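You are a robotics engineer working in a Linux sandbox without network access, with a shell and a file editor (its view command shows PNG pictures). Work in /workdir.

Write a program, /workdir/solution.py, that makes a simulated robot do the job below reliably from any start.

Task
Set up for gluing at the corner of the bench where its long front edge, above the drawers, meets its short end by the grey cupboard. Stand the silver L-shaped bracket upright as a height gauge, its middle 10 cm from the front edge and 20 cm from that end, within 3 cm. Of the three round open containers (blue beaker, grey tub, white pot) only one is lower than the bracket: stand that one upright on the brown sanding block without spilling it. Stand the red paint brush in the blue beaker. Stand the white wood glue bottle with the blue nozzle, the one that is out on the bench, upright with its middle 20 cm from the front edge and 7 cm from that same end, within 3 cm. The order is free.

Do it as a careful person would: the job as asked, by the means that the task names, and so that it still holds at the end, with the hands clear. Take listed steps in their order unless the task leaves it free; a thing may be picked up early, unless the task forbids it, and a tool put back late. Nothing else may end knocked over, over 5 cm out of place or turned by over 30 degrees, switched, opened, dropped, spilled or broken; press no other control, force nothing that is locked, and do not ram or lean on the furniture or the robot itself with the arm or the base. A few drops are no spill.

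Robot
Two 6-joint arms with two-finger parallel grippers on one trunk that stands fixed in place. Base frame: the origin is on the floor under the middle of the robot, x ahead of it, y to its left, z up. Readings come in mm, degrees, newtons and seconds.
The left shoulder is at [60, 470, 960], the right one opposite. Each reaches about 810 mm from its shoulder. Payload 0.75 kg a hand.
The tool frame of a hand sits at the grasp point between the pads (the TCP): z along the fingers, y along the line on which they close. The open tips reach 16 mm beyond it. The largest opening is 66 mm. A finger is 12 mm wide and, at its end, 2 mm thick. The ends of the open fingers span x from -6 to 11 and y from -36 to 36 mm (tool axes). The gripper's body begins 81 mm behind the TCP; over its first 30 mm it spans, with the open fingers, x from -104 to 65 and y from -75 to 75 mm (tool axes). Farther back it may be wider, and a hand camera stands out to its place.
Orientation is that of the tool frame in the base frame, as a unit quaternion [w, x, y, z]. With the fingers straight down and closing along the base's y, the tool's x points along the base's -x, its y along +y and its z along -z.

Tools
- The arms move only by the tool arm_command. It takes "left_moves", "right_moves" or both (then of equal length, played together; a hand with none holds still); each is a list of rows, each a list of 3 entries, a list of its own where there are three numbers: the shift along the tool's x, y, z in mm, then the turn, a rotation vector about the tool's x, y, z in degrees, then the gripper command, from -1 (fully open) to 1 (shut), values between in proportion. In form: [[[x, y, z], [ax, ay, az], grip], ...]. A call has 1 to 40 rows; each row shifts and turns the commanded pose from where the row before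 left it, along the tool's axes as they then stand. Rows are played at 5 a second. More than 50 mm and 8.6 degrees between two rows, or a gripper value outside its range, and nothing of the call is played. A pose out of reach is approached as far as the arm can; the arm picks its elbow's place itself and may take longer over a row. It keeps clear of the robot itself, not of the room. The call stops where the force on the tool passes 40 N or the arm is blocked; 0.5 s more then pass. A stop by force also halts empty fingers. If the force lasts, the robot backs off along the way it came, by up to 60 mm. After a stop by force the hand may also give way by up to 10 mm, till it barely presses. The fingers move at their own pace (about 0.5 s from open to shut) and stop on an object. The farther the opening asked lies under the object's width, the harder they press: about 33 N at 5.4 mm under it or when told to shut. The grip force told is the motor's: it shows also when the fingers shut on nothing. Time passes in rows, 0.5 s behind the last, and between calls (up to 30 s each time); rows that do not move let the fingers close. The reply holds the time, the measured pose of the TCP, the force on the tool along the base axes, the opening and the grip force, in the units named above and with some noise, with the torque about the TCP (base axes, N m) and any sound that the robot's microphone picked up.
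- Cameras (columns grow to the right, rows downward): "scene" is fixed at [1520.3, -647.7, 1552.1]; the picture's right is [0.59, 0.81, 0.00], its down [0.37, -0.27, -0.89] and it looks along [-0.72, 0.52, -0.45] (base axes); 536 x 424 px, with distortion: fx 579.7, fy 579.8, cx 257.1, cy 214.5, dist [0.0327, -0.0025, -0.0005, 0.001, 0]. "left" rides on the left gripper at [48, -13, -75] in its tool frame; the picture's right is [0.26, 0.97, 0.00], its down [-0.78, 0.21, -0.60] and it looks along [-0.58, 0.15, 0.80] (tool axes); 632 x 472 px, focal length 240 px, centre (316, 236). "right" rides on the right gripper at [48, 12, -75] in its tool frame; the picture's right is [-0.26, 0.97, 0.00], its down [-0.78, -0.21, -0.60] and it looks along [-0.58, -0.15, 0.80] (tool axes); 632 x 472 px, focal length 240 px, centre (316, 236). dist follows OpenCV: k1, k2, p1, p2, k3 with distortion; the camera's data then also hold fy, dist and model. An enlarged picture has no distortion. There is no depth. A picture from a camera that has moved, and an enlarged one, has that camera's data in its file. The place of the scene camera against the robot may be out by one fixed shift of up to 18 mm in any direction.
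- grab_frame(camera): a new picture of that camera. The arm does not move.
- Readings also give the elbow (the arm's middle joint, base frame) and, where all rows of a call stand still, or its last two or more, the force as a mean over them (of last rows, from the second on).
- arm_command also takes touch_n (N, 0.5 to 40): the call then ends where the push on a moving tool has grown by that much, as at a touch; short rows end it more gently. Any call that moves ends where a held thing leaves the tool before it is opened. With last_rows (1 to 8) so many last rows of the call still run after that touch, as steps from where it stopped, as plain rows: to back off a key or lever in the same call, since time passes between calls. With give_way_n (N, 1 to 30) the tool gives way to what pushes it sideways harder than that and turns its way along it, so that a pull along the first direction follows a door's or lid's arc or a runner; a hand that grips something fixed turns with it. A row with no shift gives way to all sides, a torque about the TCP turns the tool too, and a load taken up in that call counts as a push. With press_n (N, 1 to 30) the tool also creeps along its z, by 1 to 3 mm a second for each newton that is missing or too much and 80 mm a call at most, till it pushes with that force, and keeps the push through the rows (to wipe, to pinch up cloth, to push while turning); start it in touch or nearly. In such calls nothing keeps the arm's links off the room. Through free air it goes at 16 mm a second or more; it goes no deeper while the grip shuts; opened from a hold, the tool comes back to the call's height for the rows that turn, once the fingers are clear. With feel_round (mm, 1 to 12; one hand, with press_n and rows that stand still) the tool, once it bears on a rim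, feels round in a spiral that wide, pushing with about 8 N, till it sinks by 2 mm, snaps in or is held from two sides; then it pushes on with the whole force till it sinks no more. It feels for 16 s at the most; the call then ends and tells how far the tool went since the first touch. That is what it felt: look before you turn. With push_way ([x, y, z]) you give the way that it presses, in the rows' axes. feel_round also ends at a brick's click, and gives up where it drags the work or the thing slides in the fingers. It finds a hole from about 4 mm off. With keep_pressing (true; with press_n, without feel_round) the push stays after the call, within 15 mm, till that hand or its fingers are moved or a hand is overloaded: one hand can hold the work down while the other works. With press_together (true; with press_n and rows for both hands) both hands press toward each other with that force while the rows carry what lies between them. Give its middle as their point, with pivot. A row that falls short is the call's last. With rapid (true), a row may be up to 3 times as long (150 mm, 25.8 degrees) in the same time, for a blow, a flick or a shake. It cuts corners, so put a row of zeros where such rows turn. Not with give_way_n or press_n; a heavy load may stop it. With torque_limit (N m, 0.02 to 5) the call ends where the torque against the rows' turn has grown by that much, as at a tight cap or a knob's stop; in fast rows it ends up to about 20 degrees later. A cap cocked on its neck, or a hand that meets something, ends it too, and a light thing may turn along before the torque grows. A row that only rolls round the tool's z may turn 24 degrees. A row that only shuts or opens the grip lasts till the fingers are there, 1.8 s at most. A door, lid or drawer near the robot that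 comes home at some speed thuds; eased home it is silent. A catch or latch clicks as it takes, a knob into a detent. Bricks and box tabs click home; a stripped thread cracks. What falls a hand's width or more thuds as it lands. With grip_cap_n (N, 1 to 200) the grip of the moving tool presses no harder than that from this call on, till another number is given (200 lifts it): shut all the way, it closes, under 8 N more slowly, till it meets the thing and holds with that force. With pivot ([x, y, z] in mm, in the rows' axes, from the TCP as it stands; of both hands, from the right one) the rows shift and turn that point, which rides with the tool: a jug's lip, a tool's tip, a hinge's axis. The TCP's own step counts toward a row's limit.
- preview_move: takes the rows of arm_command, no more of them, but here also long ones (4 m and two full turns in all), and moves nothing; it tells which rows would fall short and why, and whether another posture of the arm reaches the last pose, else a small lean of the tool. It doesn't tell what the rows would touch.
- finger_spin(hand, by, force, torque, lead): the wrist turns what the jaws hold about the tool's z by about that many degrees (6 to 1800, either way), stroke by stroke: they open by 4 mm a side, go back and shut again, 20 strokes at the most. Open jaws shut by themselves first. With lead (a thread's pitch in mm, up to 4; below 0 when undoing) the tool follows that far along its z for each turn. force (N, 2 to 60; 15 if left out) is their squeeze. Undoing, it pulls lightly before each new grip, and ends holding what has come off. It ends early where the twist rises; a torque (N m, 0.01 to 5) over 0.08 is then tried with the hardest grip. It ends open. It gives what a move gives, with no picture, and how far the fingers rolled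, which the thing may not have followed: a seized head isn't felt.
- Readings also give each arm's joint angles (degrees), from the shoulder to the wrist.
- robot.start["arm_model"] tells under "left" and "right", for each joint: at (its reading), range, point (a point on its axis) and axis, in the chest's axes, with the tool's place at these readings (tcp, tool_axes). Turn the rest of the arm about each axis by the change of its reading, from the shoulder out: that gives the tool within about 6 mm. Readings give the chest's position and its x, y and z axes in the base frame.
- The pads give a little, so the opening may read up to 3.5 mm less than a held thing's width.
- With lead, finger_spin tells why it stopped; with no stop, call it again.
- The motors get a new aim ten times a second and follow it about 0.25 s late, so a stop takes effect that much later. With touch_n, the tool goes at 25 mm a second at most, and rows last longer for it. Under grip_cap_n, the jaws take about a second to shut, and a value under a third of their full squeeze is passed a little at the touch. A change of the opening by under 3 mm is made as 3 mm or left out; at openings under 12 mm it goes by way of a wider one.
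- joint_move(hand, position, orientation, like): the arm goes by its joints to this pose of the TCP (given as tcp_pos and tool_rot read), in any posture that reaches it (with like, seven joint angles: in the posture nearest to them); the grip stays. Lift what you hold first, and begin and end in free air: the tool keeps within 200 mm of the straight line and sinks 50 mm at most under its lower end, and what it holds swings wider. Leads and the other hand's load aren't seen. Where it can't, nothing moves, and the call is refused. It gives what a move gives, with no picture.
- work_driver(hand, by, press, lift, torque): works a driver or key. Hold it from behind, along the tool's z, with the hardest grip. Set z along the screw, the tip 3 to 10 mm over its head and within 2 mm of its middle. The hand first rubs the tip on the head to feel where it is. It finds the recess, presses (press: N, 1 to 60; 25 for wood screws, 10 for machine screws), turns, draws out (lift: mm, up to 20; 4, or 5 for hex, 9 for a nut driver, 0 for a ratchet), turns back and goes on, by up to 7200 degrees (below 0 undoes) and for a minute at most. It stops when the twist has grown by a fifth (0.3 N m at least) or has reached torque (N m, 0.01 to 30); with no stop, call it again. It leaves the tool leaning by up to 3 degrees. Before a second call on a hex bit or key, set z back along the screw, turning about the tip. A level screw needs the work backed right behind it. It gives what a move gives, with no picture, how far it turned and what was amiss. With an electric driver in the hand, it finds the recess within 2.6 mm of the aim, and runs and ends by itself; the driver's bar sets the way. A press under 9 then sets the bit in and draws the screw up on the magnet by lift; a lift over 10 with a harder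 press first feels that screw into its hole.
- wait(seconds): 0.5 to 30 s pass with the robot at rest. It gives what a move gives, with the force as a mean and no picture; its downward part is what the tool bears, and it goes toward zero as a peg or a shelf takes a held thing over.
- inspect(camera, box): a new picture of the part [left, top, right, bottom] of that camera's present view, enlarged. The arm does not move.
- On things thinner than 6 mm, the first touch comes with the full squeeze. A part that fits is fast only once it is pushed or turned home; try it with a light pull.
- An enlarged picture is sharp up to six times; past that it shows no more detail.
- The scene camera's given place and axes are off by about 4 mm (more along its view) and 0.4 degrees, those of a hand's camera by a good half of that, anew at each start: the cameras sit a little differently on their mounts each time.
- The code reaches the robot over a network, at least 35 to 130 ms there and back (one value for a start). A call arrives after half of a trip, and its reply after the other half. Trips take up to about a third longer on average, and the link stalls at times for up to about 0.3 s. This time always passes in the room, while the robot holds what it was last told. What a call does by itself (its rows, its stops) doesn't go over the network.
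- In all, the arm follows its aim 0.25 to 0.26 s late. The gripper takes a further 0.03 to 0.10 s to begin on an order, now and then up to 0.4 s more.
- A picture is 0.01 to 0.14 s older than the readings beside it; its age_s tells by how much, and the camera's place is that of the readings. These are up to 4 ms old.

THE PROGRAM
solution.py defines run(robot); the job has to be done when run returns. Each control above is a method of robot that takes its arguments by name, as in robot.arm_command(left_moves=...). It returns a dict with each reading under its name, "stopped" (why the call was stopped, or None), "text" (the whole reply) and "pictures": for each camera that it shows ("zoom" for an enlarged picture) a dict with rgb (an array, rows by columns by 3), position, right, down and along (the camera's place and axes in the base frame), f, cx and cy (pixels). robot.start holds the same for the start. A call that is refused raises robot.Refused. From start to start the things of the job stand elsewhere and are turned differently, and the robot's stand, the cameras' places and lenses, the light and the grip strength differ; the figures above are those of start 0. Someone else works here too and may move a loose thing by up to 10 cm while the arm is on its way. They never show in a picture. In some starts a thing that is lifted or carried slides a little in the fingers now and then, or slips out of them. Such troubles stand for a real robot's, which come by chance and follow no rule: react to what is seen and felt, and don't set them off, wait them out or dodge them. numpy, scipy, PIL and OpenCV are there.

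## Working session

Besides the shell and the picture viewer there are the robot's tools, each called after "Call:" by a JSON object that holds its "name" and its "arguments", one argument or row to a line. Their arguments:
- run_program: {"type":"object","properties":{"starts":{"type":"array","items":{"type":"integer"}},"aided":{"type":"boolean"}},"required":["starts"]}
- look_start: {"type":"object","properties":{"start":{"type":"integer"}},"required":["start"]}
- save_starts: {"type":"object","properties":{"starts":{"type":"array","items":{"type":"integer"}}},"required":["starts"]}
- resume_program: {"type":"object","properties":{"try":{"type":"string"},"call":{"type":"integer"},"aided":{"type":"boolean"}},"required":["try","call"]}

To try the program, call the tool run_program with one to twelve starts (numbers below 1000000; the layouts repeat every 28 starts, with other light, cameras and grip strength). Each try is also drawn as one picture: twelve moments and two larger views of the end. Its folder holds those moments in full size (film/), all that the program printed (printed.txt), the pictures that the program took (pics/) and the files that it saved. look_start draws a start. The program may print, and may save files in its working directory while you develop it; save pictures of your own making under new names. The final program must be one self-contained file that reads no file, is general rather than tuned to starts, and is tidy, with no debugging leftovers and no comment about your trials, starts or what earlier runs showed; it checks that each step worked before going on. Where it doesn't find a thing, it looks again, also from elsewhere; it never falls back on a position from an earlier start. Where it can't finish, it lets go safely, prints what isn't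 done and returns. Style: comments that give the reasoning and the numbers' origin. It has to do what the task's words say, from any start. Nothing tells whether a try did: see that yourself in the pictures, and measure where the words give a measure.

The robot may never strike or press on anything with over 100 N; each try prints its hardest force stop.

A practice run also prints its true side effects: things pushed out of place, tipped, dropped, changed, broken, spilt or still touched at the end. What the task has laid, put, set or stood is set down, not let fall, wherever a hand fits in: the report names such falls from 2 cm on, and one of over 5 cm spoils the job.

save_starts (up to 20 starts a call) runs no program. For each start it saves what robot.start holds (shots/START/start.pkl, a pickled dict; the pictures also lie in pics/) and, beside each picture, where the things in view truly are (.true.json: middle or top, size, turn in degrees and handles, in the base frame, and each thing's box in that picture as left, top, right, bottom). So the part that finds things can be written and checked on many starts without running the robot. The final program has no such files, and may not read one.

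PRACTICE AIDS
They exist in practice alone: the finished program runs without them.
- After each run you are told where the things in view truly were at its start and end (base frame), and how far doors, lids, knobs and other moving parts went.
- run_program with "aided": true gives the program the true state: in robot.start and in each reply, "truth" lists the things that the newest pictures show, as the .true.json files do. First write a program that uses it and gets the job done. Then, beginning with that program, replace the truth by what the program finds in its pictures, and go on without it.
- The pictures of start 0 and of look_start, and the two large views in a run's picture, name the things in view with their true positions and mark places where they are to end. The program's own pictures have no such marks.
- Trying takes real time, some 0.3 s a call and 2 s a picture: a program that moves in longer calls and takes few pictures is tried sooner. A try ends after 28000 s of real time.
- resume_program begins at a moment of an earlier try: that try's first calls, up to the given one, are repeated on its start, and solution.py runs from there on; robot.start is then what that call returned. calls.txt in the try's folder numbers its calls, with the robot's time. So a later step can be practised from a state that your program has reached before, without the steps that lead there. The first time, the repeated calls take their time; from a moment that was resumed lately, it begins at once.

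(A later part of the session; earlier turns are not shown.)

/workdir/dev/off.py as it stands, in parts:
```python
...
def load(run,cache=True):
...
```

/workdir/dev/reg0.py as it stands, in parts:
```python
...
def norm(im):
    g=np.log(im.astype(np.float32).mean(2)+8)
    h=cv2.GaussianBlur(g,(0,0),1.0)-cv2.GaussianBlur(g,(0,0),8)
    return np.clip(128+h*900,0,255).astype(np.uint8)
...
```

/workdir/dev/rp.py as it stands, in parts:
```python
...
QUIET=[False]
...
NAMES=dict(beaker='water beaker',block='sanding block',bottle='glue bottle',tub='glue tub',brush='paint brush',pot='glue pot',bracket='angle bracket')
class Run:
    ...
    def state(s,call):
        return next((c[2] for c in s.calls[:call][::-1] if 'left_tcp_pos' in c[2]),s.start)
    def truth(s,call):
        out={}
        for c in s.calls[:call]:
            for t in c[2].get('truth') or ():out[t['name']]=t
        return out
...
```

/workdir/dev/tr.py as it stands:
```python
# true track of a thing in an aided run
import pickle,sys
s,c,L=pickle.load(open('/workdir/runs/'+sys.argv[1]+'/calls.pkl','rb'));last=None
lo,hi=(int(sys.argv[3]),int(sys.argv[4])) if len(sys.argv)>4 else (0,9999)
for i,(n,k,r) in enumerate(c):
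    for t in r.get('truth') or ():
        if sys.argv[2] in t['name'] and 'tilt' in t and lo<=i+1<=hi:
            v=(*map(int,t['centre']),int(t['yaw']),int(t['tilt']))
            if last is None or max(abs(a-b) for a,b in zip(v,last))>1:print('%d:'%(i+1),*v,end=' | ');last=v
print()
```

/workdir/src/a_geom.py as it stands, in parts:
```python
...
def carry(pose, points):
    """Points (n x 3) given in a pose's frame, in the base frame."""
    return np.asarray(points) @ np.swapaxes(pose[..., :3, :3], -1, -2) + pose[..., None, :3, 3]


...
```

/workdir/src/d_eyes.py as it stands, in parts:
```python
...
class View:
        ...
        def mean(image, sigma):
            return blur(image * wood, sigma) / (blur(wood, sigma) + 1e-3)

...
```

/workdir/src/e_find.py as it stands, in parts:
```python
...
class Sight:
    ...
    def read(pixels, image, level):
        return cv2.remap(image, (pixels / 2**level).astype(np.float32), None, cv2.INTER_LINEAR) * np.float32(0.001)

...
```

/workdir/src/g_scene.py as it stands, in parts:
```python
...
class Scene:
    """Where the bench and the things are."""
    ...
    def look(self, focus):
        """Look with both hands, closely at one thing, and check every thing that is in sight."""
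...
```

Call:
{"name": "run_program", "arguments": {
  "starts": [54,55,56,57,58,59,60,61,62,63],
  "aided": true
}}

```text
start 54: the program ran to its end; ended at 342 s after 263 calls; force stops 0; side effects: none; picture: runs/022_start54/film.png
truly, at the start (base frame, mm): angle bracket middle [481.0, 214.0, 880.0], turned 112.0 degrees; workbench top top [1168.0, -317.0, 850.0], turned -135.0 degrees; glue pot middle [411.0, 127.0, 870.0], turned -147.0 degrees; sanding block middle [335.0, 48.0, 865.0], turned -32.0 degrees; paint brush middle [531.0, -186.0, 857.0], turned -35.0 degrees; water beaker middle [535.0, 74.0, 890.0], turned 72.0 degrees; glue bottle middle [677.0, 163.0, 937.0], turned -88.0 degrees; glue tub middle [629.0, -35.0, 893.0], turned -135.0 degrees; drawer box right wheel middle [416.0, 506.0, 842.0], turned to 0.0 degrees (shut 0.0, open 360.0)
truly, at the end (base frame, mm): angle bracket middle [465.0, -34.0, 880.0], turned 60.0 degrees; workbench top top [1168.0, -317.0, 850.0], turned -135.0 degrees; glue pot middle [338.0, 48.0, 900.0], turned -166.0 degrees; sanding block middle [335.0, 48.0, 865.0], turned -32.0 degrees; paint brush middle [514.0, 63.0, 936.0], turned 29.0 degrees; water beaker middle [534.0, 74.0, 890.0], turned 72.0 degrees; glue bottle middle [444.0, 133.0, 937.0], turned -130.0 degrees; drawer box right wheel middle [416.0, 506.0, 842.0], turned to 0.0 degrees (shut 0.0, open 360.0); glue tub middle [629.0, -35.0, 893.0], turned -135.0 degrees
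truly, parts that move: drawer box right wheel turns from 0 (shut) to 360 (open) degrees: 0 at the start, 0 to 0 on the way, 0 at the end; mirror panel turns from 0 (shut) to 50 (open) degrees: 0 at the start, 0 to 0 on the way, 0 at the end; mirror light key slides from 0 (shut) to 3 (open) mm: -0 at the start, -0 to -0 on the way, -0 at the end; left bench drawer slides from 0 (shut) to 380 (open) mm: 0 at the start, 0 to 0 on the way, 0 at the end
done ['bracket', 'pot', 'brush', 'bottle']

start 55: the program ran to its end; ended at 377 s after 304 calls; force stops 0; side effects: none; picture: runs/022_start55/film.png
truly, at the start (base frame, mm): angle bracket middle [495.0, 198.0, 880.0], turned -135.0 degrees; workbench top top [1168.0, -317.0, 850.0], turned -135.0 degrees; glue pot middle [403.0, 136.0, 870.0], turned -141.0 degrees; sanding block middle [355.0, 4.0, 865.0], turned 120.0 degrees; paint brush middle [643.0, -173.0, 857.0], turned -133.0 degrees; water beaker middle [520.0, 27.0, 890.0], turned 26.0 degrees; glue bottle middle [596.0, 254.0, 937.0], turned 120.0 degrees; glue tub middle [629.0, -35.0, 893.0], turned -135.0 degrees
truly, at the end (base frame, mm): angle bracket middle [464.0, -34.0, 880.0], turned -90.0 degrees; workbench top top [1168.0, -317.0, 850.0], turned -135.0 degrees; glue pot middle [353.0, 4.0, 900.0], turned -152.0 degrees; sanding block middle [355.0, 4.0, 865.0], turned 119.0 degrees; paint brush middle [510.0, 6.0, 936.0], turned 61.0 degrees; water beaker middle [520.0, 27.0, 890.0], turned 26.0 degrees; glue bottle middle [441.0, 130.0, 937.0], turned 88.0 degrees; drawer box right wheel middle [416.0, 506.0, 842.0], turned to 0.0 degrees (shut 0.0, open 360.0); glue tub middle [629.0, -35.0, 893.0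], turned -135.0 degrees; frontless drawer box middle [424.0, 707.0, 863.0], turned -135.0 degrees
truly, parts that move: drawer box right wheel turns from 0 (shut) to 360 (open) degrees: 0 at the start, 0 to 0 on the way, 0 at the end; mirror panel turns from 0 (shut) to 50 (open) degrees: 0 at the start, 0 to 0 on the way, 0 at the end; mirror light key slides from 0 (shut) to 3 (open) mm: -0 at the start, -0 to -0 on the way, -0 at the end
Trouble: the bracket has slid in the fingers
done ['bracket', 'pot', 'brush', 'bottle']

start 56: the program ran to its end; ended at 401 s after 305 calls; force stops 0; side effects: none; picture: runs/022_start56/film.png
truly, at the start (base frame, mm): angle bracket middle [585.0, 124.0, 880.0], turned 30.0 degrees; workbench top top [1204.0, -352.0, 850.0], turned -135.0 degrees; glue pot middle [436.0, 97.0, 870.0], turned -128.0 degrees; sanding block middle [368.0, -50.0, 865.0], turned -46.0 degrees; paint brush middle [747.0, -239.0, 857.0], turned -160.0 degrees; water beaker middle [617.0, 31.0, 890.0], turned -103.0 degrees; glue bottle middle [694.0, 148.0, 937.0], turned -33.0 degrees; hand vacuum power button middle [280.0, 877.0, 952.0], slid to -0.0 (shut 0.0, open 2.0); frontless drawer box middle [459.0, 672.0, 863.0], turned -135.0 degrees; hand vacuum middle [214.0, 923.0, 876.0], turned -35.0 degrees; drawer box right wheel middle [451.0, 471.0, 842.0], turned to 0.0 degrees (shut 0.0, open 360.0)
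truly, at the end (base frame, mm): angle bracket middle [498.0, -69.0, 880.0], turned 15.0 degrees; workbench top top [1204.0, -352.0, 850.0], turned -135.0 degrees; glue pot middle [370.0, -47.0, 900.0], turned -128.0 degrees; sanding block middle [368.0, -50.0, 865.0], turned -46.0 degrees; paint brush middle [628.0, 10.0, 936.0], turned 119.0 degrees; water beaker middle [617.0, 31.0, 890.0], turned -103.0 degrees; glue bottle middle [478.0, 93.0, 937.0], turned -52.0 degrees; drawer box right wheel middle [451.0, 471.0, 842.0], turned to 0.0 degrees (shut 0.0, open 360.0); glue tub middle [665.0, -71.0, 893.0], turned -135.0 degrees; frontless drawer box middle [459.0, 672.0, 863.0], turned -135.0 degrees; right cam lock middle [279.0, 659.0, 892.0], turned to 0.0 degrees (shut 0.0, open 185.0)
truly, parts that move: hand vacuum power button slides from 0 (shut) to 2 (open) mm: -0 at the start, -0 to -0 on the way, -0 at the end; drawer box right wheel turns from 0 (shut) to 360 (open) degrees: 0 at the start, 0 to 0 on the way, 0 at the end; mirror panel turns from 0 (shut) to 50 (open) degrees: 0 at the start, 0 to 0 on the way, 0 at the end; mirror light key slides from 0 (shut) to 3 (open) mm: -0 at the start, -0 to -0 on the way, -0 at the end; right cam lock turns from 0 (shut) to 185 (open) degrees: 0 at the start, 0 to 0 on the way, 0 at the end
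Trouble: the bracket has moved
done ['bracket', 'pot', 'brush', 'bottle']

start 57: the program ran to its end; ended at 379 s after 303 calls; force stops 0; side effects: none; picture: runs/022_start57/film.png
truly, at the start (base frame, mm): angle bracket middle [508.0, 230.0, 880.0], turned -46.0 degrees; workbench top top [1168.0, -317.0, 850.0], turned -135.0 degrees; glue pot middle [438.0, 139.0, 870.0], turned 52.0 degrees; sanding block middle [307.0, 48.0, 865.0], turned 58.0 degrees; paint brush middle [577.0, -170.0, 857.0], turned 170.0 degrees; water beaker middle [614.0, 89.0, 890.0], turned 25.0 degrees; glue bottle middle [605.0, 217.0, 937.0], turned 65.0 degrees; glue tub middle [629.0, -35.0, 893.0], turned -135.0 degrees; drawer box right wheel middle [416.0, 506.0, 842.0], turned to 0.0 degrees (shut 0.0, open 360.0)
truly, at the end (base frame, mm): angle bracket middle [463.0, -34.0, 880.0], turned -104.0 degrees; workbench top top [1168.0, -317.0, 850.0], turned -135.0 degrees; glue pot middle [306.0, 43.0, 900.0], turned 22.0 degrees; sanding block middle [307.0, 48.0, 865.0], turned 58.0 degrees; paint brush middle [609.0, 67.0, 936.0], turned 77.0 degrees; water beaker middle [614.0, 89.0, 890.0], turned 25.0 degrees; glue bottle middle [441.0, 128.0, 937.0], turned 46.0 degrees; drawer box right wheel middle [416.0, 506.0, 842.0], turned to 0.0 degrees (shut 0.0, open 360.0); glue tub middle [629.0, -35.0, 893.0], turned -135.0 degrees; frontless drawer box middle [424.0, 707.0, 863.0], turned -135.0 degrees
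truly, parts that move: drawer box right wheel turns from 0 (shut) to 360 (open) degrees: 0 at the start, 0 to 0 on the way, 0 at the end; mirror panel turns from 0 (shut) to 50 (open) degrees: 0 at the start, 0 to 0 on the way, 0 at the end; mirror light key slides from 0 (shut) to 3 (open) mm: -0 at the start, -0 to -0 on the way, -0 at the end; left bench drawer slides from 0 (shut) to 380 (open) mm: 0 at the start, 0 to 0 on the way, 0 at the end
done ['bracket', 'pot', 'brush', 'bottle']

start 58: the program ran to its end; ended at 764 s after 560 calls; force stops 0; side effects: none; picture: runs/022_start58/film.png
truly, at the start (base frame, mm): angle bracket middle [498.0, 180.0, 880.0], turned 145.0 degrees; workbench top top [1168.0, -317.0, 850.0], turned -135.0 degrees; glue pot middle [448.0, 129.0, 870.0], turned -44.0 degrees; sanding block middle [359.0, 67.0, 865.0], turned 121.0 degrees; paint brush middle [690.0, -266.0, 857.0], turned 102.0 degrees; water beaker middle [539.0, 38.0, 890.0], turned 159.0 degrees; glue bottle middle [685.0, 125.0, 937.0], turned 62.0 degrees; glue tub middle [629.0, -35.0, 893.0], turned -135.0 degrees; drawer box right wheel middle [416.0, 506.0, 842.0], turned to 0.0 degrees (shut 0.0, open 360.0)
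truly, at the end (base frame, mm): angle bracket middle [464.0, -36.0, 880.0], turned 135.0 degrees; workbench top top [1168.0, -317.0, 850.0], turned -135.0 degrees; glue pot middle [364.0, 61.0, 900.0], turned -84.0 degrees; sanding block middle [359.0, 67.0, 865.0], turned 121.0 degrees; paint brush middle [561.0, 44.0, 936.0], turned -167.0 degrees; water beaker middle [539.0, 38.0, 890.0], turned 160.0 degrees; glue bottle middle [442.0, 129.0, 937.0], turned 31.0 degrees; drawer box right wheel middle [416.0, 506.0, 842.0], turned to 0.0 degrees (shut 0.0, open 360.0); glue tub middle [629.0, -35.0, 893.0], turned -135.0 degrees
truly, parts that move: drawer box right wheel turns from 0 (shut) to 360 (open) degrees: 0 at the start, 0 to 0 on the way, 0 at the end; mirror panel turns from 0 (shut) to 50 (open) degrees: 0 at the start, 0 to 0 on the way, 0 at the end; mirror light key slides from 0 (shut) to 3 (open) mm: -0 at the start, -0 to -0 on the way, -0 at the end; left bench drawer slides from 0 (shut) to 380 (open) mm: 0 at the start, 0 to 0 on the way, 0 at the end
Trouble: the pot is no longer seen in its place
Trouble: right arm stopped: stopped in row 1 (right hand): the held thing left the tool; the commanded pose is now the measured one
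Trouble: right arm stopped: stopped in row 13 (right hand): the held thing left the tool; the commanded pose is now the measured one
done ['bracket', 'pot', 'brush', 'bottle']

start 59: the program ran to its end; ended at 402 s after 312 calls; force stops 0; side effects: none; picture: runs/022_start59/film.png
truly, at the start (base frame, mm): angle bracket middle [496.0, 231.0, 880.0], turned -92.0 degrees; workbench top top [1168.0, -317.0, 850.0], turned -135.0 degrees; glue pot middle [538.0, 148.0, 870.0], turned 40.0 degrees; sanding block middle [341.0, 58.0, 865.0], turned 35.0 degrees; paint brush middle [697.0, -230.0, 857.0], turned -78.0 degrees; water beaker middle [613.0, 76.0, 890.0], turned 43.0 degrees; glue bottle middle [657.0, 183.0, 937.0], turned 122.0 degrees; glue tub middle [629.0, -35.0, 893.0], turned -135.0 degrees; drawer box right wheel middle [416.0, 506.0, 842.0], turned to 0.0 degrees (shut 0.0, open 360.0)
truly, at the end (base frame, mm): angle bracket middle [460.0, -35.0, 880.0], turned -105.0 degrees; workbench top top [1168.0, -317.0, 850.0], turned -135.0 degrees; glue pot middle [341.0, 66.0, 900.0], turned 7.0 degrees; sanding block middle [340.0, 60.0, 865.0], turned 33.0 degrees; paint brush middle [607.0, 54.0, 936.0], turned 74.0 degrees; water beaker middle [613.0, 76.0, 890.0], turned 43.0 degrees; glue bottle middle [442.0, 131.0, 937.0], turned 87.0 degrees; drawer box right wheel middle [416.0, 506.0, 842.0], turned to 0.0 degrees (shut 0.0, open 360.0); glue tub middle [629.0, -35.0, 893.0], turned -135.0 degrees; frontless drawer box middle [424.0, 707.0, 863.0], turned -135.0 degrees
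truly, parts that move: drawer box right wheel turns from 0 (shut) to 360 (open) degrees: 0 at the start, 0 to 0 on the way, 0 at the end; mirror panel turns from 0 (shut) to 50 (open) degrees: 0 at the start, 0 to 0 on the way, 0 at the end; mirror light key slides from 0 (shut) to 3 (open) mm: -0 at the start, -0 to -0 on the way, -0 at the end; left bench drawer slides from 0 (shut) to 380 (open) mm: 0 at the start, 0 to 0 on the way, 0 at the end
done ['bracket', 'pot', 'brush', 'bottle']

start 60: the program ran to its end; ended at 350 s after 270 calls; force stops 0; side effects: none; picture: runs/022_start60/film.png
truly, at the start (base frame, mm): angle bracket middle [522.0, 243.0, 880.0], turned 121.0 degrees; workbench top top [1168.0, -246.0, 850.0], turned -135.0 degrees; glue pot middle [433.0, 178.0, 870.0], turned 87.0 degrees; sanding block middle [325.0, 116.0, 865.0], turned 43.0 degrees; paint brush middle [624.0, -120.0, 857.0], turned -22.0 degrees; water beaker middle [537.0, 83.0, 890.0], turned 36.0 degrees; glue bottle middle [586.0, 326.0, 937.0], turned 17.0 degrees; glue tub middle [629.0, 35.0, 893.0], turned -135.0 degrees
truly, at the end (base frame, mm): angle bracket middle [463.0, 37.0, 880.0], turned 90.0 degrees; workbench top top [1168.0, -246.0, 850.0], turned -135.0 degrees; glue pot middle [323.0, 116.0, 900.0], turned 67.0 degrees; sanding block middle [325.0, 116.0, 865.0], turned 43.0 degrees; paint brush middle [533.0, 61.0, 936.0], turned 79.0 degrees; water beaker middle [537.0, 83.0, 890.0], turned 36.0 degrees; glue bottle middle [442.0, 202.0, 937.0], turned -7.0 degrees; drawer box right wheel middle [416.0, 577.0, 842.0], turned to 0.0 degrees (shut 0.0, open 360.0)
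truly, parts that move: drawer box right wheel turns from 0 (shut) to 360 (open) degrees: 0 at the start, 0 to 0 on the way, 0 at the end; mirror panel turns from 0 (shut) to 50 (open) degrees: 0 at the start, 0 to 0 on the way, 0 at the end; left bench drawer slides from 0 (shut) to 380 (open) mm: 0 at the start, 0 to 0 on the way, 0 at the end; mirror light key slides from 0 (shut) to 3 (open) mm: -0 at the start, -0 to -0 on the way, -0 at the end
Trouble: the pot has slid in the fingers
Trouble: the pot has slid in the fingers
done ['bracket', 'pot', 'brush', 'bottle']

start 61: the program ran to its end; ended at 513 s after 392 calls; force stops 0; side effects: none; picture: runs/022_start61/film.png
truly, at the start (base frame, mm): angle bracket middle [495.0, 211.0, 880.0], turned -66.0 degrees; workbench top top [1168.0, -317.0, 850.0], turned -135.0 degrees; glue pot middle [424.0, 170.0, 870.0], turned 41.0 degrees; sanding block middle [353.0, 53.0, 865.0], turned -81.0 degrees; paint brush middle [692.0, -220.0, 857.0], turned -120.0 degrees; water beaker middle [547.0, 57.0, 890.0], turned -94.0 degrees; glue bottle middle [670.0, 132.0, 937.0], turned 141.0 degrees; drawer box right wheel middle [416.0, 506.0, 842.0], turned to 0.0 degrees (shut 0.0, open 360.0); glue tub middle [629.0, -35.0, 893.0], turned -135.0 degrees
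truly, at the end (base frame, mm): angle bracket middle [464.0, -35.0, 880.0], turned -106.0 degrees; workbench top top [1168.0, -317.0, 850.0], turned -135.0 degrees; glue pot middle [355.0, 66.0, 900.0], turned 20.0 degrees; sanding block middle [352.0, 55.0, 865.0], turned -81.0 degrees; paint brush middle [541.0, 35.0, 936.0], turned 78.0 degrees; water beaker middle [547.0, 57.0, 890.0], turned -94.0 degrees; glue bottle middle [443.0, 129.0, 937.0], turned 96.0 degrees; drawer box right wheel middle [416.0, 506.0, 842.0], turned to 0.0 degrees (shut 0.0, open 360.0); glue tub middle [629.0, -35.0, 893.0], turned -135.0 degrees; frontless drawer box middle [424.0, 707.0, 863.0], turned -135.0 degrees
truly, parts that move: drawer box right wheel turns from 0 (shut) to 360 (open) degrees: 0 at the start, 0 to 0 on the way, 0 at the end; mirror panel turns from 0 (shut) to 50 (open) degrees: 0 at the start, 0 to 0 on the way, 0 at the end; mirror light key slides from 0 (shut) to 3 (open) mm: -0 at the start, -0 to -0 on the way, -0 at the end; left bench drawer slides from 0 (shut) to 380 (open) mm: 0 at the start, 0 to 0 on the way, 0 at the end
Trouble: the pot has slid in the fingers
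Trouble: the pot has moved
Trouble: the brush is no longer seen in its place
done ['bracket', 'pot', 'brush', 'bottle']

start 62: the program ran to its end; ended at 382 s after 300 calls; force stops 0; side effects: none; picture: runs/022_start62/film.png
truly, at the start (base frame, mm): angle bracket middle [539.0, 290.0, 880.0], turned -177.0 degrees; workbench top top [1203.0, -281.0, 850.0], turned -135.0 degrees; glue pot middle [493.0, 139.0, 870.0], turned 146.0 degrees; sanding block middle [383.0, 78.0, 865.0], turned -33.0 degrees; paint brush middle [651.0, -161.0, 857.0], turned -136.0 degrees; water beaker middle [574.0, 92.0, 890.0], turned -53.0 degrees; glue bottle middle [650.0, 276.0, 937.0], turned -112.0 degrees; drawer box right wheel middle [451.0, 542.0, 842.0], turned to 0.0 degrees (shut 0.0, open 360.0); glue tub middle [665.0, 0.0, 893.0], turned -135.0 degrees
truly, at the end (base frame, mm): angle bracket middle [501.0, -1.0, 880.0], turned -136.0 degrees; workbench top top [1203.0, -281.0, 850.0], turned -135.0 degrees; glue pot middle [387.0, 77.0, 900.0], turned 127.0 degrees; sanding block middle [383.0, 78.0, 865.0], turned -33.0 degrees; paint brush middle [568.0, 70.0, 936.0], turned 75.0 degrees; water beaker middle [574.0, 92.0, 890.0], turned -53.0 degrees; glue bottle middle [480.0, 165.0, 937.0], turned -147.0 degrees; drawer box right wheel middle [451.0, 542.0, 842.0], turned to 0.0 degrees (shut 0.0, open 360.0); glue tub middle [665.0, 0.0, 893.0], turned -135.0 degrees
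truly, parts that move: drawer box right wheel turns from 0 (shut) to 360 (open) degrees: 0 at the start, 0 to 0 on the way, 0 at the end; mirror panel turns from 0 (shut) to 50 (open) degrees: 0 at the start, 0 to 0 on the way, 0 at the end; left bench drawer slides from 0 (shut) to 380 (open) mm: 0 at the start, 0 to 0 on the way, 0 at the end; mirror light key slides from 0 (shut) to 3 (open) mm: -0 at the start, -0 to -0 on the way, -0 at the end
done ['bracket', 'pot', 'brush', 'bottle']

start 63: the program ran to its end; ended at 409 s after 318 calls; force stops 0; side effects: none; picture: runs/022_start63/film.png
truly, at the start (base frame, mm): angle bracket middle [538.0, 144.0, 880.0], turned 117.0 degrees; workbench top top [1168.0, -317.0, 850.0], turned -135.0 degrees; glue pot middle [432.0, 115.0, 870.0], turned 176.0 degrees; sanding block middle [322.0, 30.0, 865.0], turned -119.0 degrees; paint brush middle [587.0, -136.0, 857.0], turned 135.0 degrees; water beaker middle [646.0, 93.0, 890.0], turned 38.0 degrees; glue bottle middle [599.0, 226.0, 937.0], turned -75.0 degrees; glue tub middle [629.0, -35.0, 893.0], turned -135.0 degrees; drawer box right wheel middle [416.0, 506.0, 842.0], turned to 0.0 degrees (shut 0.0, open 360.0)
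truly, at the end (base frame, mm): angle bracket middle [465.0, -35.0, 880.0], turned 59.0 degrees; workbench top top [1168.0, -317.0, 850.0], turned -135.0 degrees; glue pot middle [320.0, 30.0, 900.0], turned 157.0 degrees; sanding block middle [322.0, 30.0, 865.0], turned -119.0 degrees; paint brush middle [641.0, 71.0, 936.0], turned 76.0 degrees; water beaker middle [646.0, 93.0, 890.0], turned 38.0 degrees; glue bottle middle [445.0, 127.0, 937.0], turned -106.0 degrees; drawer box right wheel middle [416.0, 506.0, 842.0], turned to 0.0 degrees (shut 0.0, open 360.0); glue tub middle [629.0, -35.0, 893.0], turned -135.0 degrees; frontless drawer box middle [424.0, 707.0, 863.0], turned -135.0 degrees
truly, parts that move: drawer box right wheel turns from 0 (shut) to 360 (open) degrees: 0 at the start, 0 to 0 on the way, 0 at the end; mirror panel turns from 0 (shut) to 50 (open) degrees: 0 at the start, 0 to 0 on the way, 0 at the end; mirror light key slides from 0 (shut) to 3 (open) mm: -0 at the start, -0 to -0 on the way, -0 at the end
done ['bracket', 'pot', 'brush', 'bottle']
```

```bash
cd /workdir; export OMP_NUM_THREADS=1 OPENBLAS_NUM_THREADS=1; grep -vE "   fit |route|settle|focus moved" runs/022_start58/log.txt | cut -c1-200 | sed -n 1,70p; python dev/tr.py 022_start58 'paint brush' | cut -c1-1200;  python dev/tr.py 022_start58 'glue pot' | cut -c1-600
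```

```text
65 94s calibrated 4269 12 1.0 50 [array([-0.7, -0.1,  0.4, -0. ,  0.2,  0.6]), array([ 1.9,  0.1, -0.5, -3.3, -2. , -1.5])]
65 94s corner [251.8  38.7] -44.4 [0.69 0.74] [16.  9.]
65 94s KNOWN bea 541,44,850/0 blo 360,71,850/121 bot 686,132,850/59 tub 632,-28,850/0 bru 696,-262,850/102 pot 448,134,850/0 bra 498,185,850/146
65 94s STEP bracket
69 94s grip bracket left 4.66 62 [33. 23. 97.  3. 25. -5.] at -33 side 0 pitch -35
87 144s   closed 39.0 32.9 [-0.6 -0.8 -0.2  0.1 -0.4  0.9]
92 146s    in hand [ 1.3  0.1  1.1  0.2 -1.4 -0.2] gap 3.375944519042968
92 146s place bracket 0.8
97 155s    in hand [ 0.6  0.3 -0.3  0.4 -0.9 -0.4] gap 3.654346847534179
99 159s   down [ 1.2 -0.5  0.1] [1.7, -0.4, 7.0]
105 164s STEP pot
111 174s grip pot left 0.05 66.0 [  27.   25.  107.   69.   39. -107.] at 1 side 0 pitch 7
127 191s    DOUBT pot
127 191s TROUBLE Trouble the pot is no longer seen in its place
193 291s KNOWN bea 540,43,850/0 blo 359,70,850/121 bot 686,132,850/59 tub 632,-29,850/0 bru 697,-261,850/103 pot 448,134,850/0 bra 467,-33,850/135
193 291s STEP pot
197 291s grip pot left 0.06 66.0 [  30.   22.  111.   77.   29. -106.] at 2 side 0 pitch 14
214 313s   closed 58.6 20.3 [-2.2  0.3  1.2  0.  -0.1 -0.1]
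220 315s    in hand [ 1.7 -3.7 -1.3 -4.1 -1.9  0.4] gap -16.201148986816406
220 315s place pot 0.14
225 322s    in hand [ 0.4 -2.2 -1.  -1.8 -1.5 -0.5] gap -15.94282341003418
227 326s   down [ 0.8 -1.5  0.6] [-8.6, 7.2, 5.2]
233 332s STEP brush
234 342s draw 0.01 25 42 [-100.   40.    0.] [20. 44. 66. -0. 27. -0.]
250 374s grip brush right 2.43 39.0 [13. 48. 54. 21. 74. 84.] at -44 side 5 pitch 20
272 395s   closed 20.5 32.7 [ 1.4 -0.6 -0.1 -0.2  0.3  0.1]
274 398s STOP stopped in row ([-3.5, -1.6, -0.7], [12, 47, 52, 24, 80, 86])
274 398s TROUBLE Trouble right arm stopped: stopped in row 1 (right hand): the held thing left the tool; the commanded pose is now the measured one
342 494s KNOWN bea 541,43,850/0 blo 359,70,850/121 bot 686,132,850/59 tub 632,-29,850/0 bru 596,-226,850/99 pot 365,65,880/-40 bra 467,-33,850/135
342 494s STEP brush
346 494s grip brush right 2.56 39.0 [13. 47. 56. 21. 72. 87.] at -44 side 5 pitch 20
365 520s   closed 20.4 32.6 [ 0.9 -0.8  0.  -0.3  0.2  0. ]
371 523s    in hand [-0.4 -0.5  0.7  0.3  1.4 -1.2] gap 3.5009593963623047
371 523s dip right 1.14
372 529s STOP stopped in row ([-2.8, -0.5, -0.6], [14, 43, 57, 24, 76, 70])
372 529s TROUBLE Trouble right arm stopped: stopped in row 13 (right hand): the held thing left the tool; the commanded pose is now the measured one
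439 622s KNOWN bea 540,43,850/0 blo 359,70,850/121 bot 686,132,850/59 tub 632,-29,850/0 bru 578,-215,850/110 pot 365,65,880/-40 bra 467,-32,850/135
439 622s STEP brush
443 622s grip brush right 3.06 34.0 [ 20.  43.  61.  11.  66. -95.] at -24 side 10 pitch 10
464 656s   closed 17.4 33.1 [-1.3 -0.3 -2.1  0.5 -0.3 -0. ]
471 659s    in hand [ 0.   0.8  0.3 -0.2 -1.1  0.1] gap 7.499612808227539
471 659s dip right 2.71
476 668s    in hand [ 1.4  0.1  1.6  0.2 -0.4  0.2] gap 5.95842170715332
484 673s    in hand [ 0.2 -0.4  1.5  0.3 -0.2 -0.6] gap 5.25617790222168
488 684s   down [ 2.7  0.5  0.4 -0.1  0.4 -0. ] [-12.0, -14.1, 6.5]
494 689s STEP bottle
501 705s grip bottle left 0.05 54 [ 20.  42.  63.  76.  29. -85.] at -3 side 0 pitch -19
521 726s   closed 28.8 32.7 [ 2.   0.5 -0.9  0.2  0.4 -0.1]
527 729s    in hand [-0.1 -0.6 -0.7 -0.5 -0.3  0. ] gap -6.645782567989701
527 729s place bottle 0.08
532 737s    in hand [-1.2 -1.1 -0.2 -0.9  0.7 -0.4] gap -7.425140380859375
536 743s   down [1.7 0.  0.2] [-2.1, 0.2, 5.5]
560 760s KNOWN bea 541,43,850/0 blo 359,70,850/121 bot 442,134,850/29 tub 632,-29,850/0 bru 568,52,935/-163 up[-0.92  0.    0.39] pot 365,66,880/-40 bra 466,-31,850/135
1: 690 -266 857 102 0 | 242: 692 -266 857 102 2 | 243: 594 -227 857 102 0 | 244: 586 -227 857 102 0 | 272: 585 -227 857 101 4 | 273: 583 -229 863 102 5 | 274: 591 -228 857 98 0 | 365: 590 -228 857 97 3 | 366: 588 -229 862 97 4 | 367: 589 -227 877 98 3 | 372: 573 -216 857 109 0 | 464: 572 -216 857 109 4 | 465: 571 -218 861 109 5 | 466: 571 -216 868 109 5 | 467: 572 -216 876 109 4 | 472: 539 38 1051 127 90 | 477: 539 37 1035 150 88 | 478: 541 37 1029 166 88 | 479: 540 39 1033 135 89 | 480: 540 39 1033 124 89 | 481: 540 39 1032 127 89 | 482: 540 39 1031 129 89 | 485: 541 39 1023 159 89 | 486: 537 41 947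 75 90 | 487: 558 41 940 -167 76 | 488: 560 43 940 -166 75 | 489: 561 44 936 -167 68 | 
1: 448 129 870 -44 0 | 215: 446 130 884 -44 1 | 216: 448 130 889 -44 0 | 221: 359 65 926 -84 3 | 226: 362 66 914 -83 4 | 227: 363 64 902 -83 3 | 228: 364 61 900 -84 0 | 
```

```bash
cd /workdir && export OMP_NUM_THREADS=1 OPENBLAS_NUM_THREADS=1; grep -vE "   fit |route|settle|focus moved" runs/022_start61/log.txt | cut -c1-200 | sed -n 8,40p; python dev/tr.py 022_start61 'paint brush' | cut -c1-700;  python dev/tr.py 022_start61 'glue pot' | cut -c1-600; for s in 7 35; do python - <<E
import json,glob
for f in glob.glob('/workdir/shots/$s/pics/*scene*.true.json')+glob.glob('/workdir/shots/$s/*scene*.true.json'):
    d=json.load(open(f));d=d if isinstance(d,list) else d.get('things',d)
    print($s,[(t['name'],t.get('centre')) for t in d if 'brush' in t['name'] or 'beaker' in t['name']])
E
done
```

```text
95 143s place bracket 0.04
100 151s    in hand [-0.4  0.4  0.3 -0.7  0.9  0.4] gap -1.0147495269775384
102 155s   down [ 1.6 -0.3  0.5] [3.5, -7.0, 9.2]
108 160s STEP pot
114 170s grip pot left 0.05 66.0 [  27.   17.  121.   83.   30. -114.] at 2 side 0 pitch 14
131 187s   closed 59.1 19.0 [-0.1  1.4  0.4 -0.1  0.1  0.3]
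137 190s    in hand [  4.6 -13.9   4.   -4.   -1.6   0.3] gap -13.520008578767655
137 190s TROUBLE Moved the pot has slid in the fingers
137 190s KNOWN bea 543,57,850/0 blo 350,53,850/99 bot 665,132,850/138 tub 626,-33,850/0 bru 690,-216,850/-120 pot 427,153,874/0 up[ 0.03 -0.08  1.  ] bra 459,-33,850/-105
137 190s STEP pot
137 190s place pot 0.0
142 195s    in hand [-0.2  1.9  0.4 -0.4  1.   0.4] gap -15.379399328378003
144 199s   down [ 2. -2.  2.] [1.5, -0.8, 9.4]
150 204s    refound pot [-6.1 15.5  0.   0.   0.  -0. ]
150 204s TROUBLE Moved the pot has moved
150 204s KNOWN bea 543,57,850/0 blo 351,50,850/98 bot 665,132,850/138 tub 626,-33,850/0 bru 690,-216,850/-120 pot 352,64,880/-19 bra 459,-33,850/-105
150 204s STEP brush
155 213s grip brush right 4.47 59.0 [ 11.  50.  57.  38.  51. 112.] at 30 side 0 pitch -40
162 220s    DOUBT brush
162 220s TROUBLE Trouble the brush is no longer seen in its place
227 307s KNOWN bea 543,58,850/0 blo 349,55,850/99 bot 665,132,850/137 tub 625,-34,850/0 bru 722,-263,850/-109 pot 352,66,880/-19 bra 460,-34,850/-105
227 307s STEP brush
227 307s draw 0.0 25 42 [-80. -20.   0.] [16. 45. 64. -0. 29.  0.]
243 344s grip brush right 4.47 34.0 [  9.  47.  63.  42.  54. -85.] at -24 side 5 pitch -40
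263 368s   closed 16.9 33.5 [-6.   0.5  0.4  0.2 -0.8 -1. ]
270 371s    in hand [-1.5 -0.5  2.3 -0.4  1.2  0.5] gap 4.636255264282227
270 371s handover 1.06 [290.  70.  90.] [ 21.  41.  71.  63.  75. -76.]
275 378s    in hand [ 1.1  0.3 -0.9 -2.3 -0.2  1.6] gap 6.898841857910156
275 378s grip brush left 0.87 36 [ 57.  44.  59. -43.  34. -35.] at -66 side 90 pitch 25
284 394s    in hand [ 0.6  0.2 -0.8 -1.4  0.5  0.8] gap 6.9993743896484375
293 400s    in hand [-0.5 -0.3  0.1 -1.2  1.1 -0. ] gap 6.276142120361328
298 404s    in hand [ 0.   0.2 -0.2 -0.6  0.  -0.6] gap 6.630519866943359
299 406s   closed 10.3 33.4 [-0.4  0.7 -1.  -0.2  0.   0.2]
1: 692 -220 857 -120 0 | 159: 694 -223 857 -119 0 | 160: 709 -242 857 -115 0 | 161: 726 -267 857 -109 0 | 235: 730 -266 857 -109 1 | 236: 655 -285 857 -109 2 | 237: 649 -287 857 -110 0 | 263: 650 -287 857 -107 3 | 264: 645 -289 858 -108 5 | 265: 649 -288 870 -107 3 | 266: 651 -287 877 -107 3 | 267: 652 -287 879 -107 3 | 269: 652 -287 881 -107 3 | 271: 497 -138 922 -97 38 | 277: 495 -138 925 -97 38 | 288: 495 -137 927 -97 38 | 306: 496 -137 925 -98 39 | 308: 548 56 1046 5 90 | 313: 546 58 1031 72 90 | 314: 546 59 1031 66 91 | 319: 547 58 1026 63 91 | 320: 546 59 1022 80 91 | 321: 547 58 948 58 91 | 322: 540 37 940 74 105 | 323: 541 37 940 72 106 | 324: 541 35 936 78 113 | 
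1: 424 170 870 41 0 | 132: 422 171 884 41 1 | 133: 424 170 890 41 1 | 138: 355 69 923 21 4 | 143: 353 66 911 20 5 | 144: 356 64 900 20 0 | 146: 355 66 900 20 0 | 
7 [('paint brush', [587.0, -136.0, 857.0]), ('water beaker', [646.0, 93.0, 890.0])]
35 [('paint brush', [587.0, -136.0, 857.0]), ('water beaker', [646.0, 93.0, 890.0])]
```

```bash
cd /workdir && export OMP_NUM_THREADS=1 OPENBLAS_NUM_THREADS=1; python dev/rp.py 022_start61 | sed -n 8,16p; python dev/rp.py 022_start58 | sed -n 8,14p;  grep -E "in hand|TROUBLE|closed|STEP" runs/022_start60/log.txt | sed -n 5,14p; python dev/tr.py 022_start60 'glue pot'
```

```text
7 look 104 bracket [None, None]
8 look 110 pot [None, None]
9 look 116 pot [None, None]
10 look 121 pot [None, None]
11 look 126 pot [None, None]
12 look 133 pot ['pot', None]
13 look 138 block ['pot', None]
14 look 146 pot [None, None]
15 look 151 brush [None, None]
7 look 101 bracket [None, None]
8 look 107 pot [None, None]
9 look 113 pot [None, None]
10 look 118 pot [None, None]
11 look 123 pot [None, None]
12 find_all 193 None [None, None]
13 look 193 pot [None, None]
106 161s STEP pot
129 189s   closed 59.8 18.2 [-2.3  0.5  1.8  0.  -0.2  0.5]
135 191s    in hand [  3.2 -16.1   4.1  -4.9  -0.9   0.5] gap -14.458990549482216
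135 191s TROUBLE Moved the pot has slid in the fingers
135 191s STEP pot
140 197s    in hand [ -3.   17.3 -16.7   9.5   2.4  -0.6] gap -4.746906280517578
140 197s TROUBLE Moved the pot has slid in the fingers
140 197s STEP pot
145 200s    in hand [-0.4  0.2  4.2 -7.  -1.4 -0.1] gap -8.373968124389648
154 210s STEP brush
1: 433 178 870 87 0 | 130: 431 179 883 86 1 | 131: 433 179 889 86 0 | 136: 330 130 909 66 3 | 141: 326 118 924 66 7 | 146: 324 117 917 66 5 | 147: 323 117 915 67 4 | 148: 323 116 902 66 4 | 149: 323 116 900 66 0 | 
```

```bash
cd /workdir && export OMP_NUM_THREADS=1 OPENBLAS_NUM_THREADS=1; python dev/rp.py 022_start61 11 12 13 14 | grep -E "pot|hand|!!"; cp o.png o1.png; python dev/rp.py 022_start60 | sed -n 12,17p;  python dev/rp.py 022_start58 10 11 | grep -E "pot|hand|!!"; python - <<'E'
import cv2,numpy as np
a=cv2.imread('/workdir/o1.png');b=cv2.imread('/workdir/o.png');cv2.imwrite('/workdir/o1.png',np.vstack([a,b]))
E
```

```text
   fit pot [0.47 0.66] [1.02]
   fit pot [0.43 0.8 ] [0.94]
   fit pot [0.62 0.8 ] [1.09]
   in hand [  4.6 -13.9   4.   -4.   -1.6   0.3] gap -13.520008578767655
!! the pot has slid in the fingers
   fit pot [0.63 0.74] [0.72]
   fit pot [0.48 0.84] [0.79]
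   in hand [-0.2  1.9  0.4 -0.4  1.   0.4] gap -15.379399328378003
   fit pot [0.73 0.84] [1.22]
   fit pot [0.73 0.84] [1.22]
   refound pot [-6.1 15.5  0.   0.   0.  -0. ]
!! the pot has moved
11 look 124 pot [None, None]
12 look 131 pot ['pot', None]
13 look 136 block ['pot', None]
14 look 141 block ['pot', None]
15 look 150 pot [None, None]
16 look 155 brush [None, None]
   fit pot [0.62 0.61] [1.24]
   fit pot [0.38 0.63] [1.05]
   fit pot [0.38 0.63] [1.05]
   fit pot [0.4  0.63] [1.18]
   DOUBT pot
!! the pot is no longer seen in its place
```

View /workdir/o1.png

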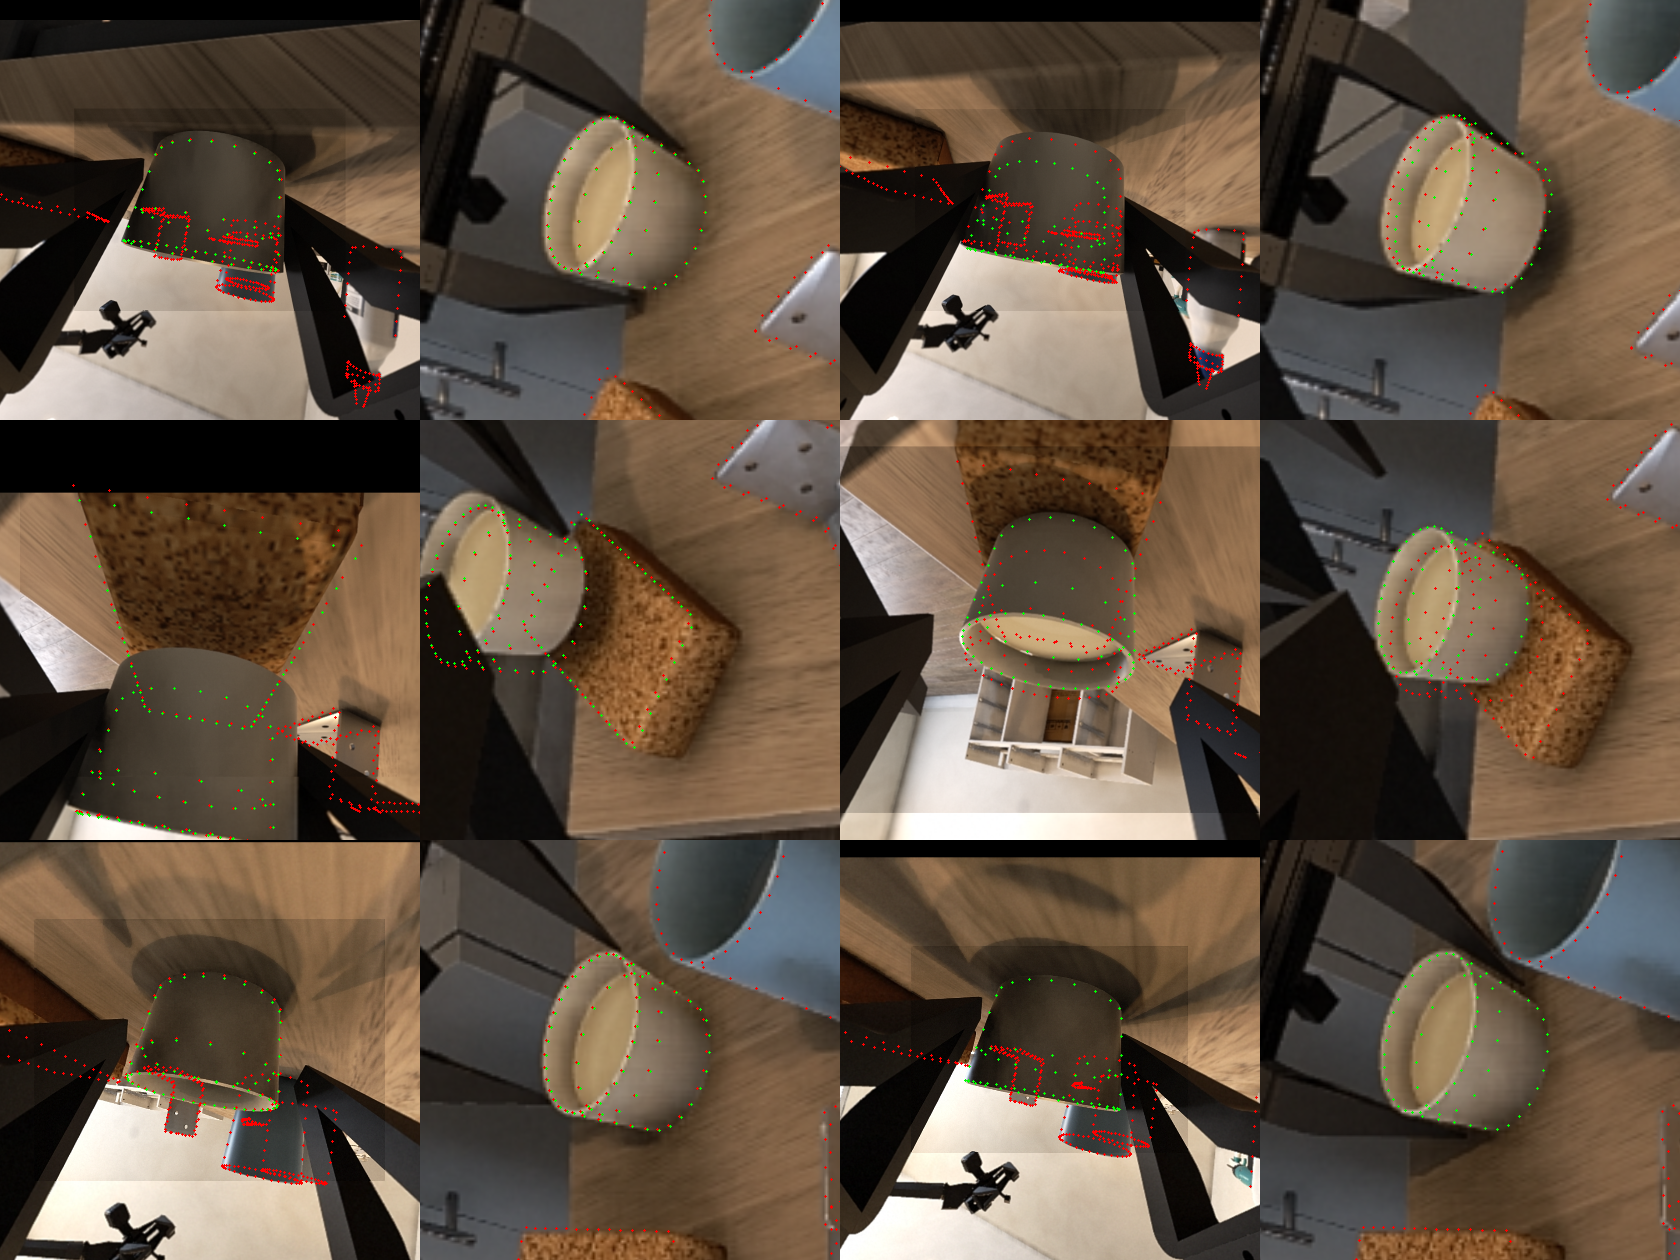

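```bash
cd /workdir && cat > dev/pb.py <<'E'
# benchmark of close looks: python dev/pb.py THING OUT RUN... ; env P = patch file
exec(open('/workdir/dev/rp.py').read().split("if __name__")[0])
QUIET[0]=True
if os.environ.get('P'):exec(open(os.environ['P']).read())
name=sys.argv[1];res=[];H=dict(pot=20,bottle=87,bracket=30,brush=6.5,block=15,beaker=40)[name]
def mid(p):return carry(p,[(0,0,H)])[0]
FITS=[];rf=Scene.refit
def refit(s,t,*a,**k):
    f=rf(s,t,*a,**k)
    if t.name==name:FITS.append(f)
    return f
Scene.refit=refit
for run in sys.argv[3:]:
    r=Run(run);L=r.looks[1];t0=r.truth(L['call']);
    A=np.array([L['poses'][n][:2,3] for n in('pot','beaker','block','bottle','bracket','brush')]);B=np.array([t0[NAMES[n]]['centre'][:2] for n in('pot','beaker','block','bottle','bracket','brush')])
    M=cv2.estimateAffinePartial2D(B.astype(np.float32),A.astype(np.float32),method=cv2.LMEDS)[0]
    for k,L in enumerate(r.looks):
        held=any(a['held']==name for a in L['arms'])
        if L['kind']!='look' or not(held or L['focus']==name and min(np.linalg.norm(r.state(L['call'])[s+'_tcp_pos']-mid(L['poses'][name])) for s in('left','right'))<110):continue
        c=np.array(r.truth(L['call']+4)[NAMES[name]]['centre'],float);c[:2]=M@[*c[:2],1]
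        job=r.job(k);t=job.things[name]
        for o in job.things.values():o.lost=o is not t
        before=mid(t.pose);FITS.clear();msg=''
        try:job.scene.look(job.things[L['focus']])
        except Trouble as e:msg=str(e)
        res.append(dict(run=run,k=k,held=held,before=before-c,after=mid(t.pose)-c,fit=mid(FITS[0].pose)-c,merit=FITS[0].merit,seen=FITS[0].seen,msg=msg,fits=[(mid(f.pose)-c,f.merit,f.seen) for f in FITS]))
pickle.dump(res,open(sys.argv[2],'wb'))
E
cat > dev/pb.sh <<'E'
# sh dev/pb.sh THING TAG  (env P)
cd /workdir; export OMP_NUM_THREADS=1 OPENBLAS_NUM_THREADS=1
R=$(cd runs; for d in 017* 020* 021* 022* 023* 024*; do [ -f $d/calls.pkl ] && echo $d; done)
python dev/pb.py $1 /tmp/pb_$1_$2_a.pkl $(echo "$R" | awk 'NR%2') & python dev/pb.py $1 /tmp/pb_$1_$2_b.pkl $(echo "$R" | awk 'NR%2==0'); wait
python dev/pbs.py $1 $2
E
cat > dev/pbs.py <<'E'
import pickle,sys,numpy as np
np.set_printoptions(suppress=True,precision=1,linewidth=200)
res=sum((pickle.load(open('/tmp/pb_%s_%s_%s.pkl'%(sys.argv[1],sys.argv[2],s),'rb')) for s in'ab'),[]);n=np.linalg.norm
for held in(False,True):
    R=[r for r in res if r['held']==held]
    print('held' if held else 'free',len(R),*['%s %s'%(k,np.percentile([n(r[k]) for r in R],[50,90,100])) for k in('before','fit','after')],'merit',100*np.percentile([r['merit'] for r in R],[0,10,50]),'mean fit',np.mean([r['fit'] for r in R],0))
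for r in sorted(res,key=lambda r:r['run']):
    if r['msg'] or n(r['after'])>8 or n(r['fit'])>9:print(r['run'],r['k'],'H' if r['held'] else '-',r['before'].round(),r['after'].round(),r['msg'][4:26],*['%.0f:%.2f/%.1f'%(n(e),m,s) for e,m,s in r['fits'][:3]])
E
time sh dev/pb.sh pot base
```

```text
free 139 before [ 1.6  3.2 17.8] fit [1.6 3.  8.9] after [1.6 2.8 8.9] merit [35.  51.5 74.3] mean fit [-0.4 -0.5  0. ]
held 69 before [ 2.3  6.5 21. ] fit [ 2.3  5.9 16.1] after [ 2.2  6.8 15.8] merit [36.5 52.1 74.1] mean fit [-0.4 -1.8  0.2]
017_start24 13 H [-1.  1.  8.] [-4. -8.  1.] pot has slid in the fi 4:0.37/0.6 9:0.72/0.6
020_start45 11 - [ 1. -2.  0.] [ 0. -9.  0.]  9:0.56/1.0
020_start45 12 H [ 0. -8. -2.] [ 0. -8. -0.]  8:0.53/1.0 4:0.48/0.9
020_start45 14 - [-0. -9.  0.] [-1.  2.  0.] pot has moved 2:0.80/1.4 2:0.80/1.4
022_start58 11 - [-1.  1.  0.] [-1.  1.  0.] pot is no longer seen  9:0.35/1.1 9:0.35/1.1 9:0.37/1.2
022_start60 12 H [-1.  0. -1.] [  2. -14.   3.] pot has slid in the fi 2:0.56/0.9 15:0.74/1.1
022_start60 13 H [ -3. -16.  13.] [-0. -3. -4.] pot has slid in the fi 16:0.50/0.9 5:0.64/0.9
022_start61 12 H [ 0. -2. -1.] [  4. -15.   3.] pot has slid in the fi 4:0.48/0.9 16:0.68/1.1
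022_start61 13 H [ -1. -16.   2.] [ -0. -15.   2.]  14:0.66/0.7 23:0.54/0.8
022_start61 14 - [  0. -18.   0.] [-0. -1.  0.] pot has moved 1:0.83/1.2 1:0.83/1.2
real	0m34.061s
user	0m59.347s
sys	0m4.600s
```

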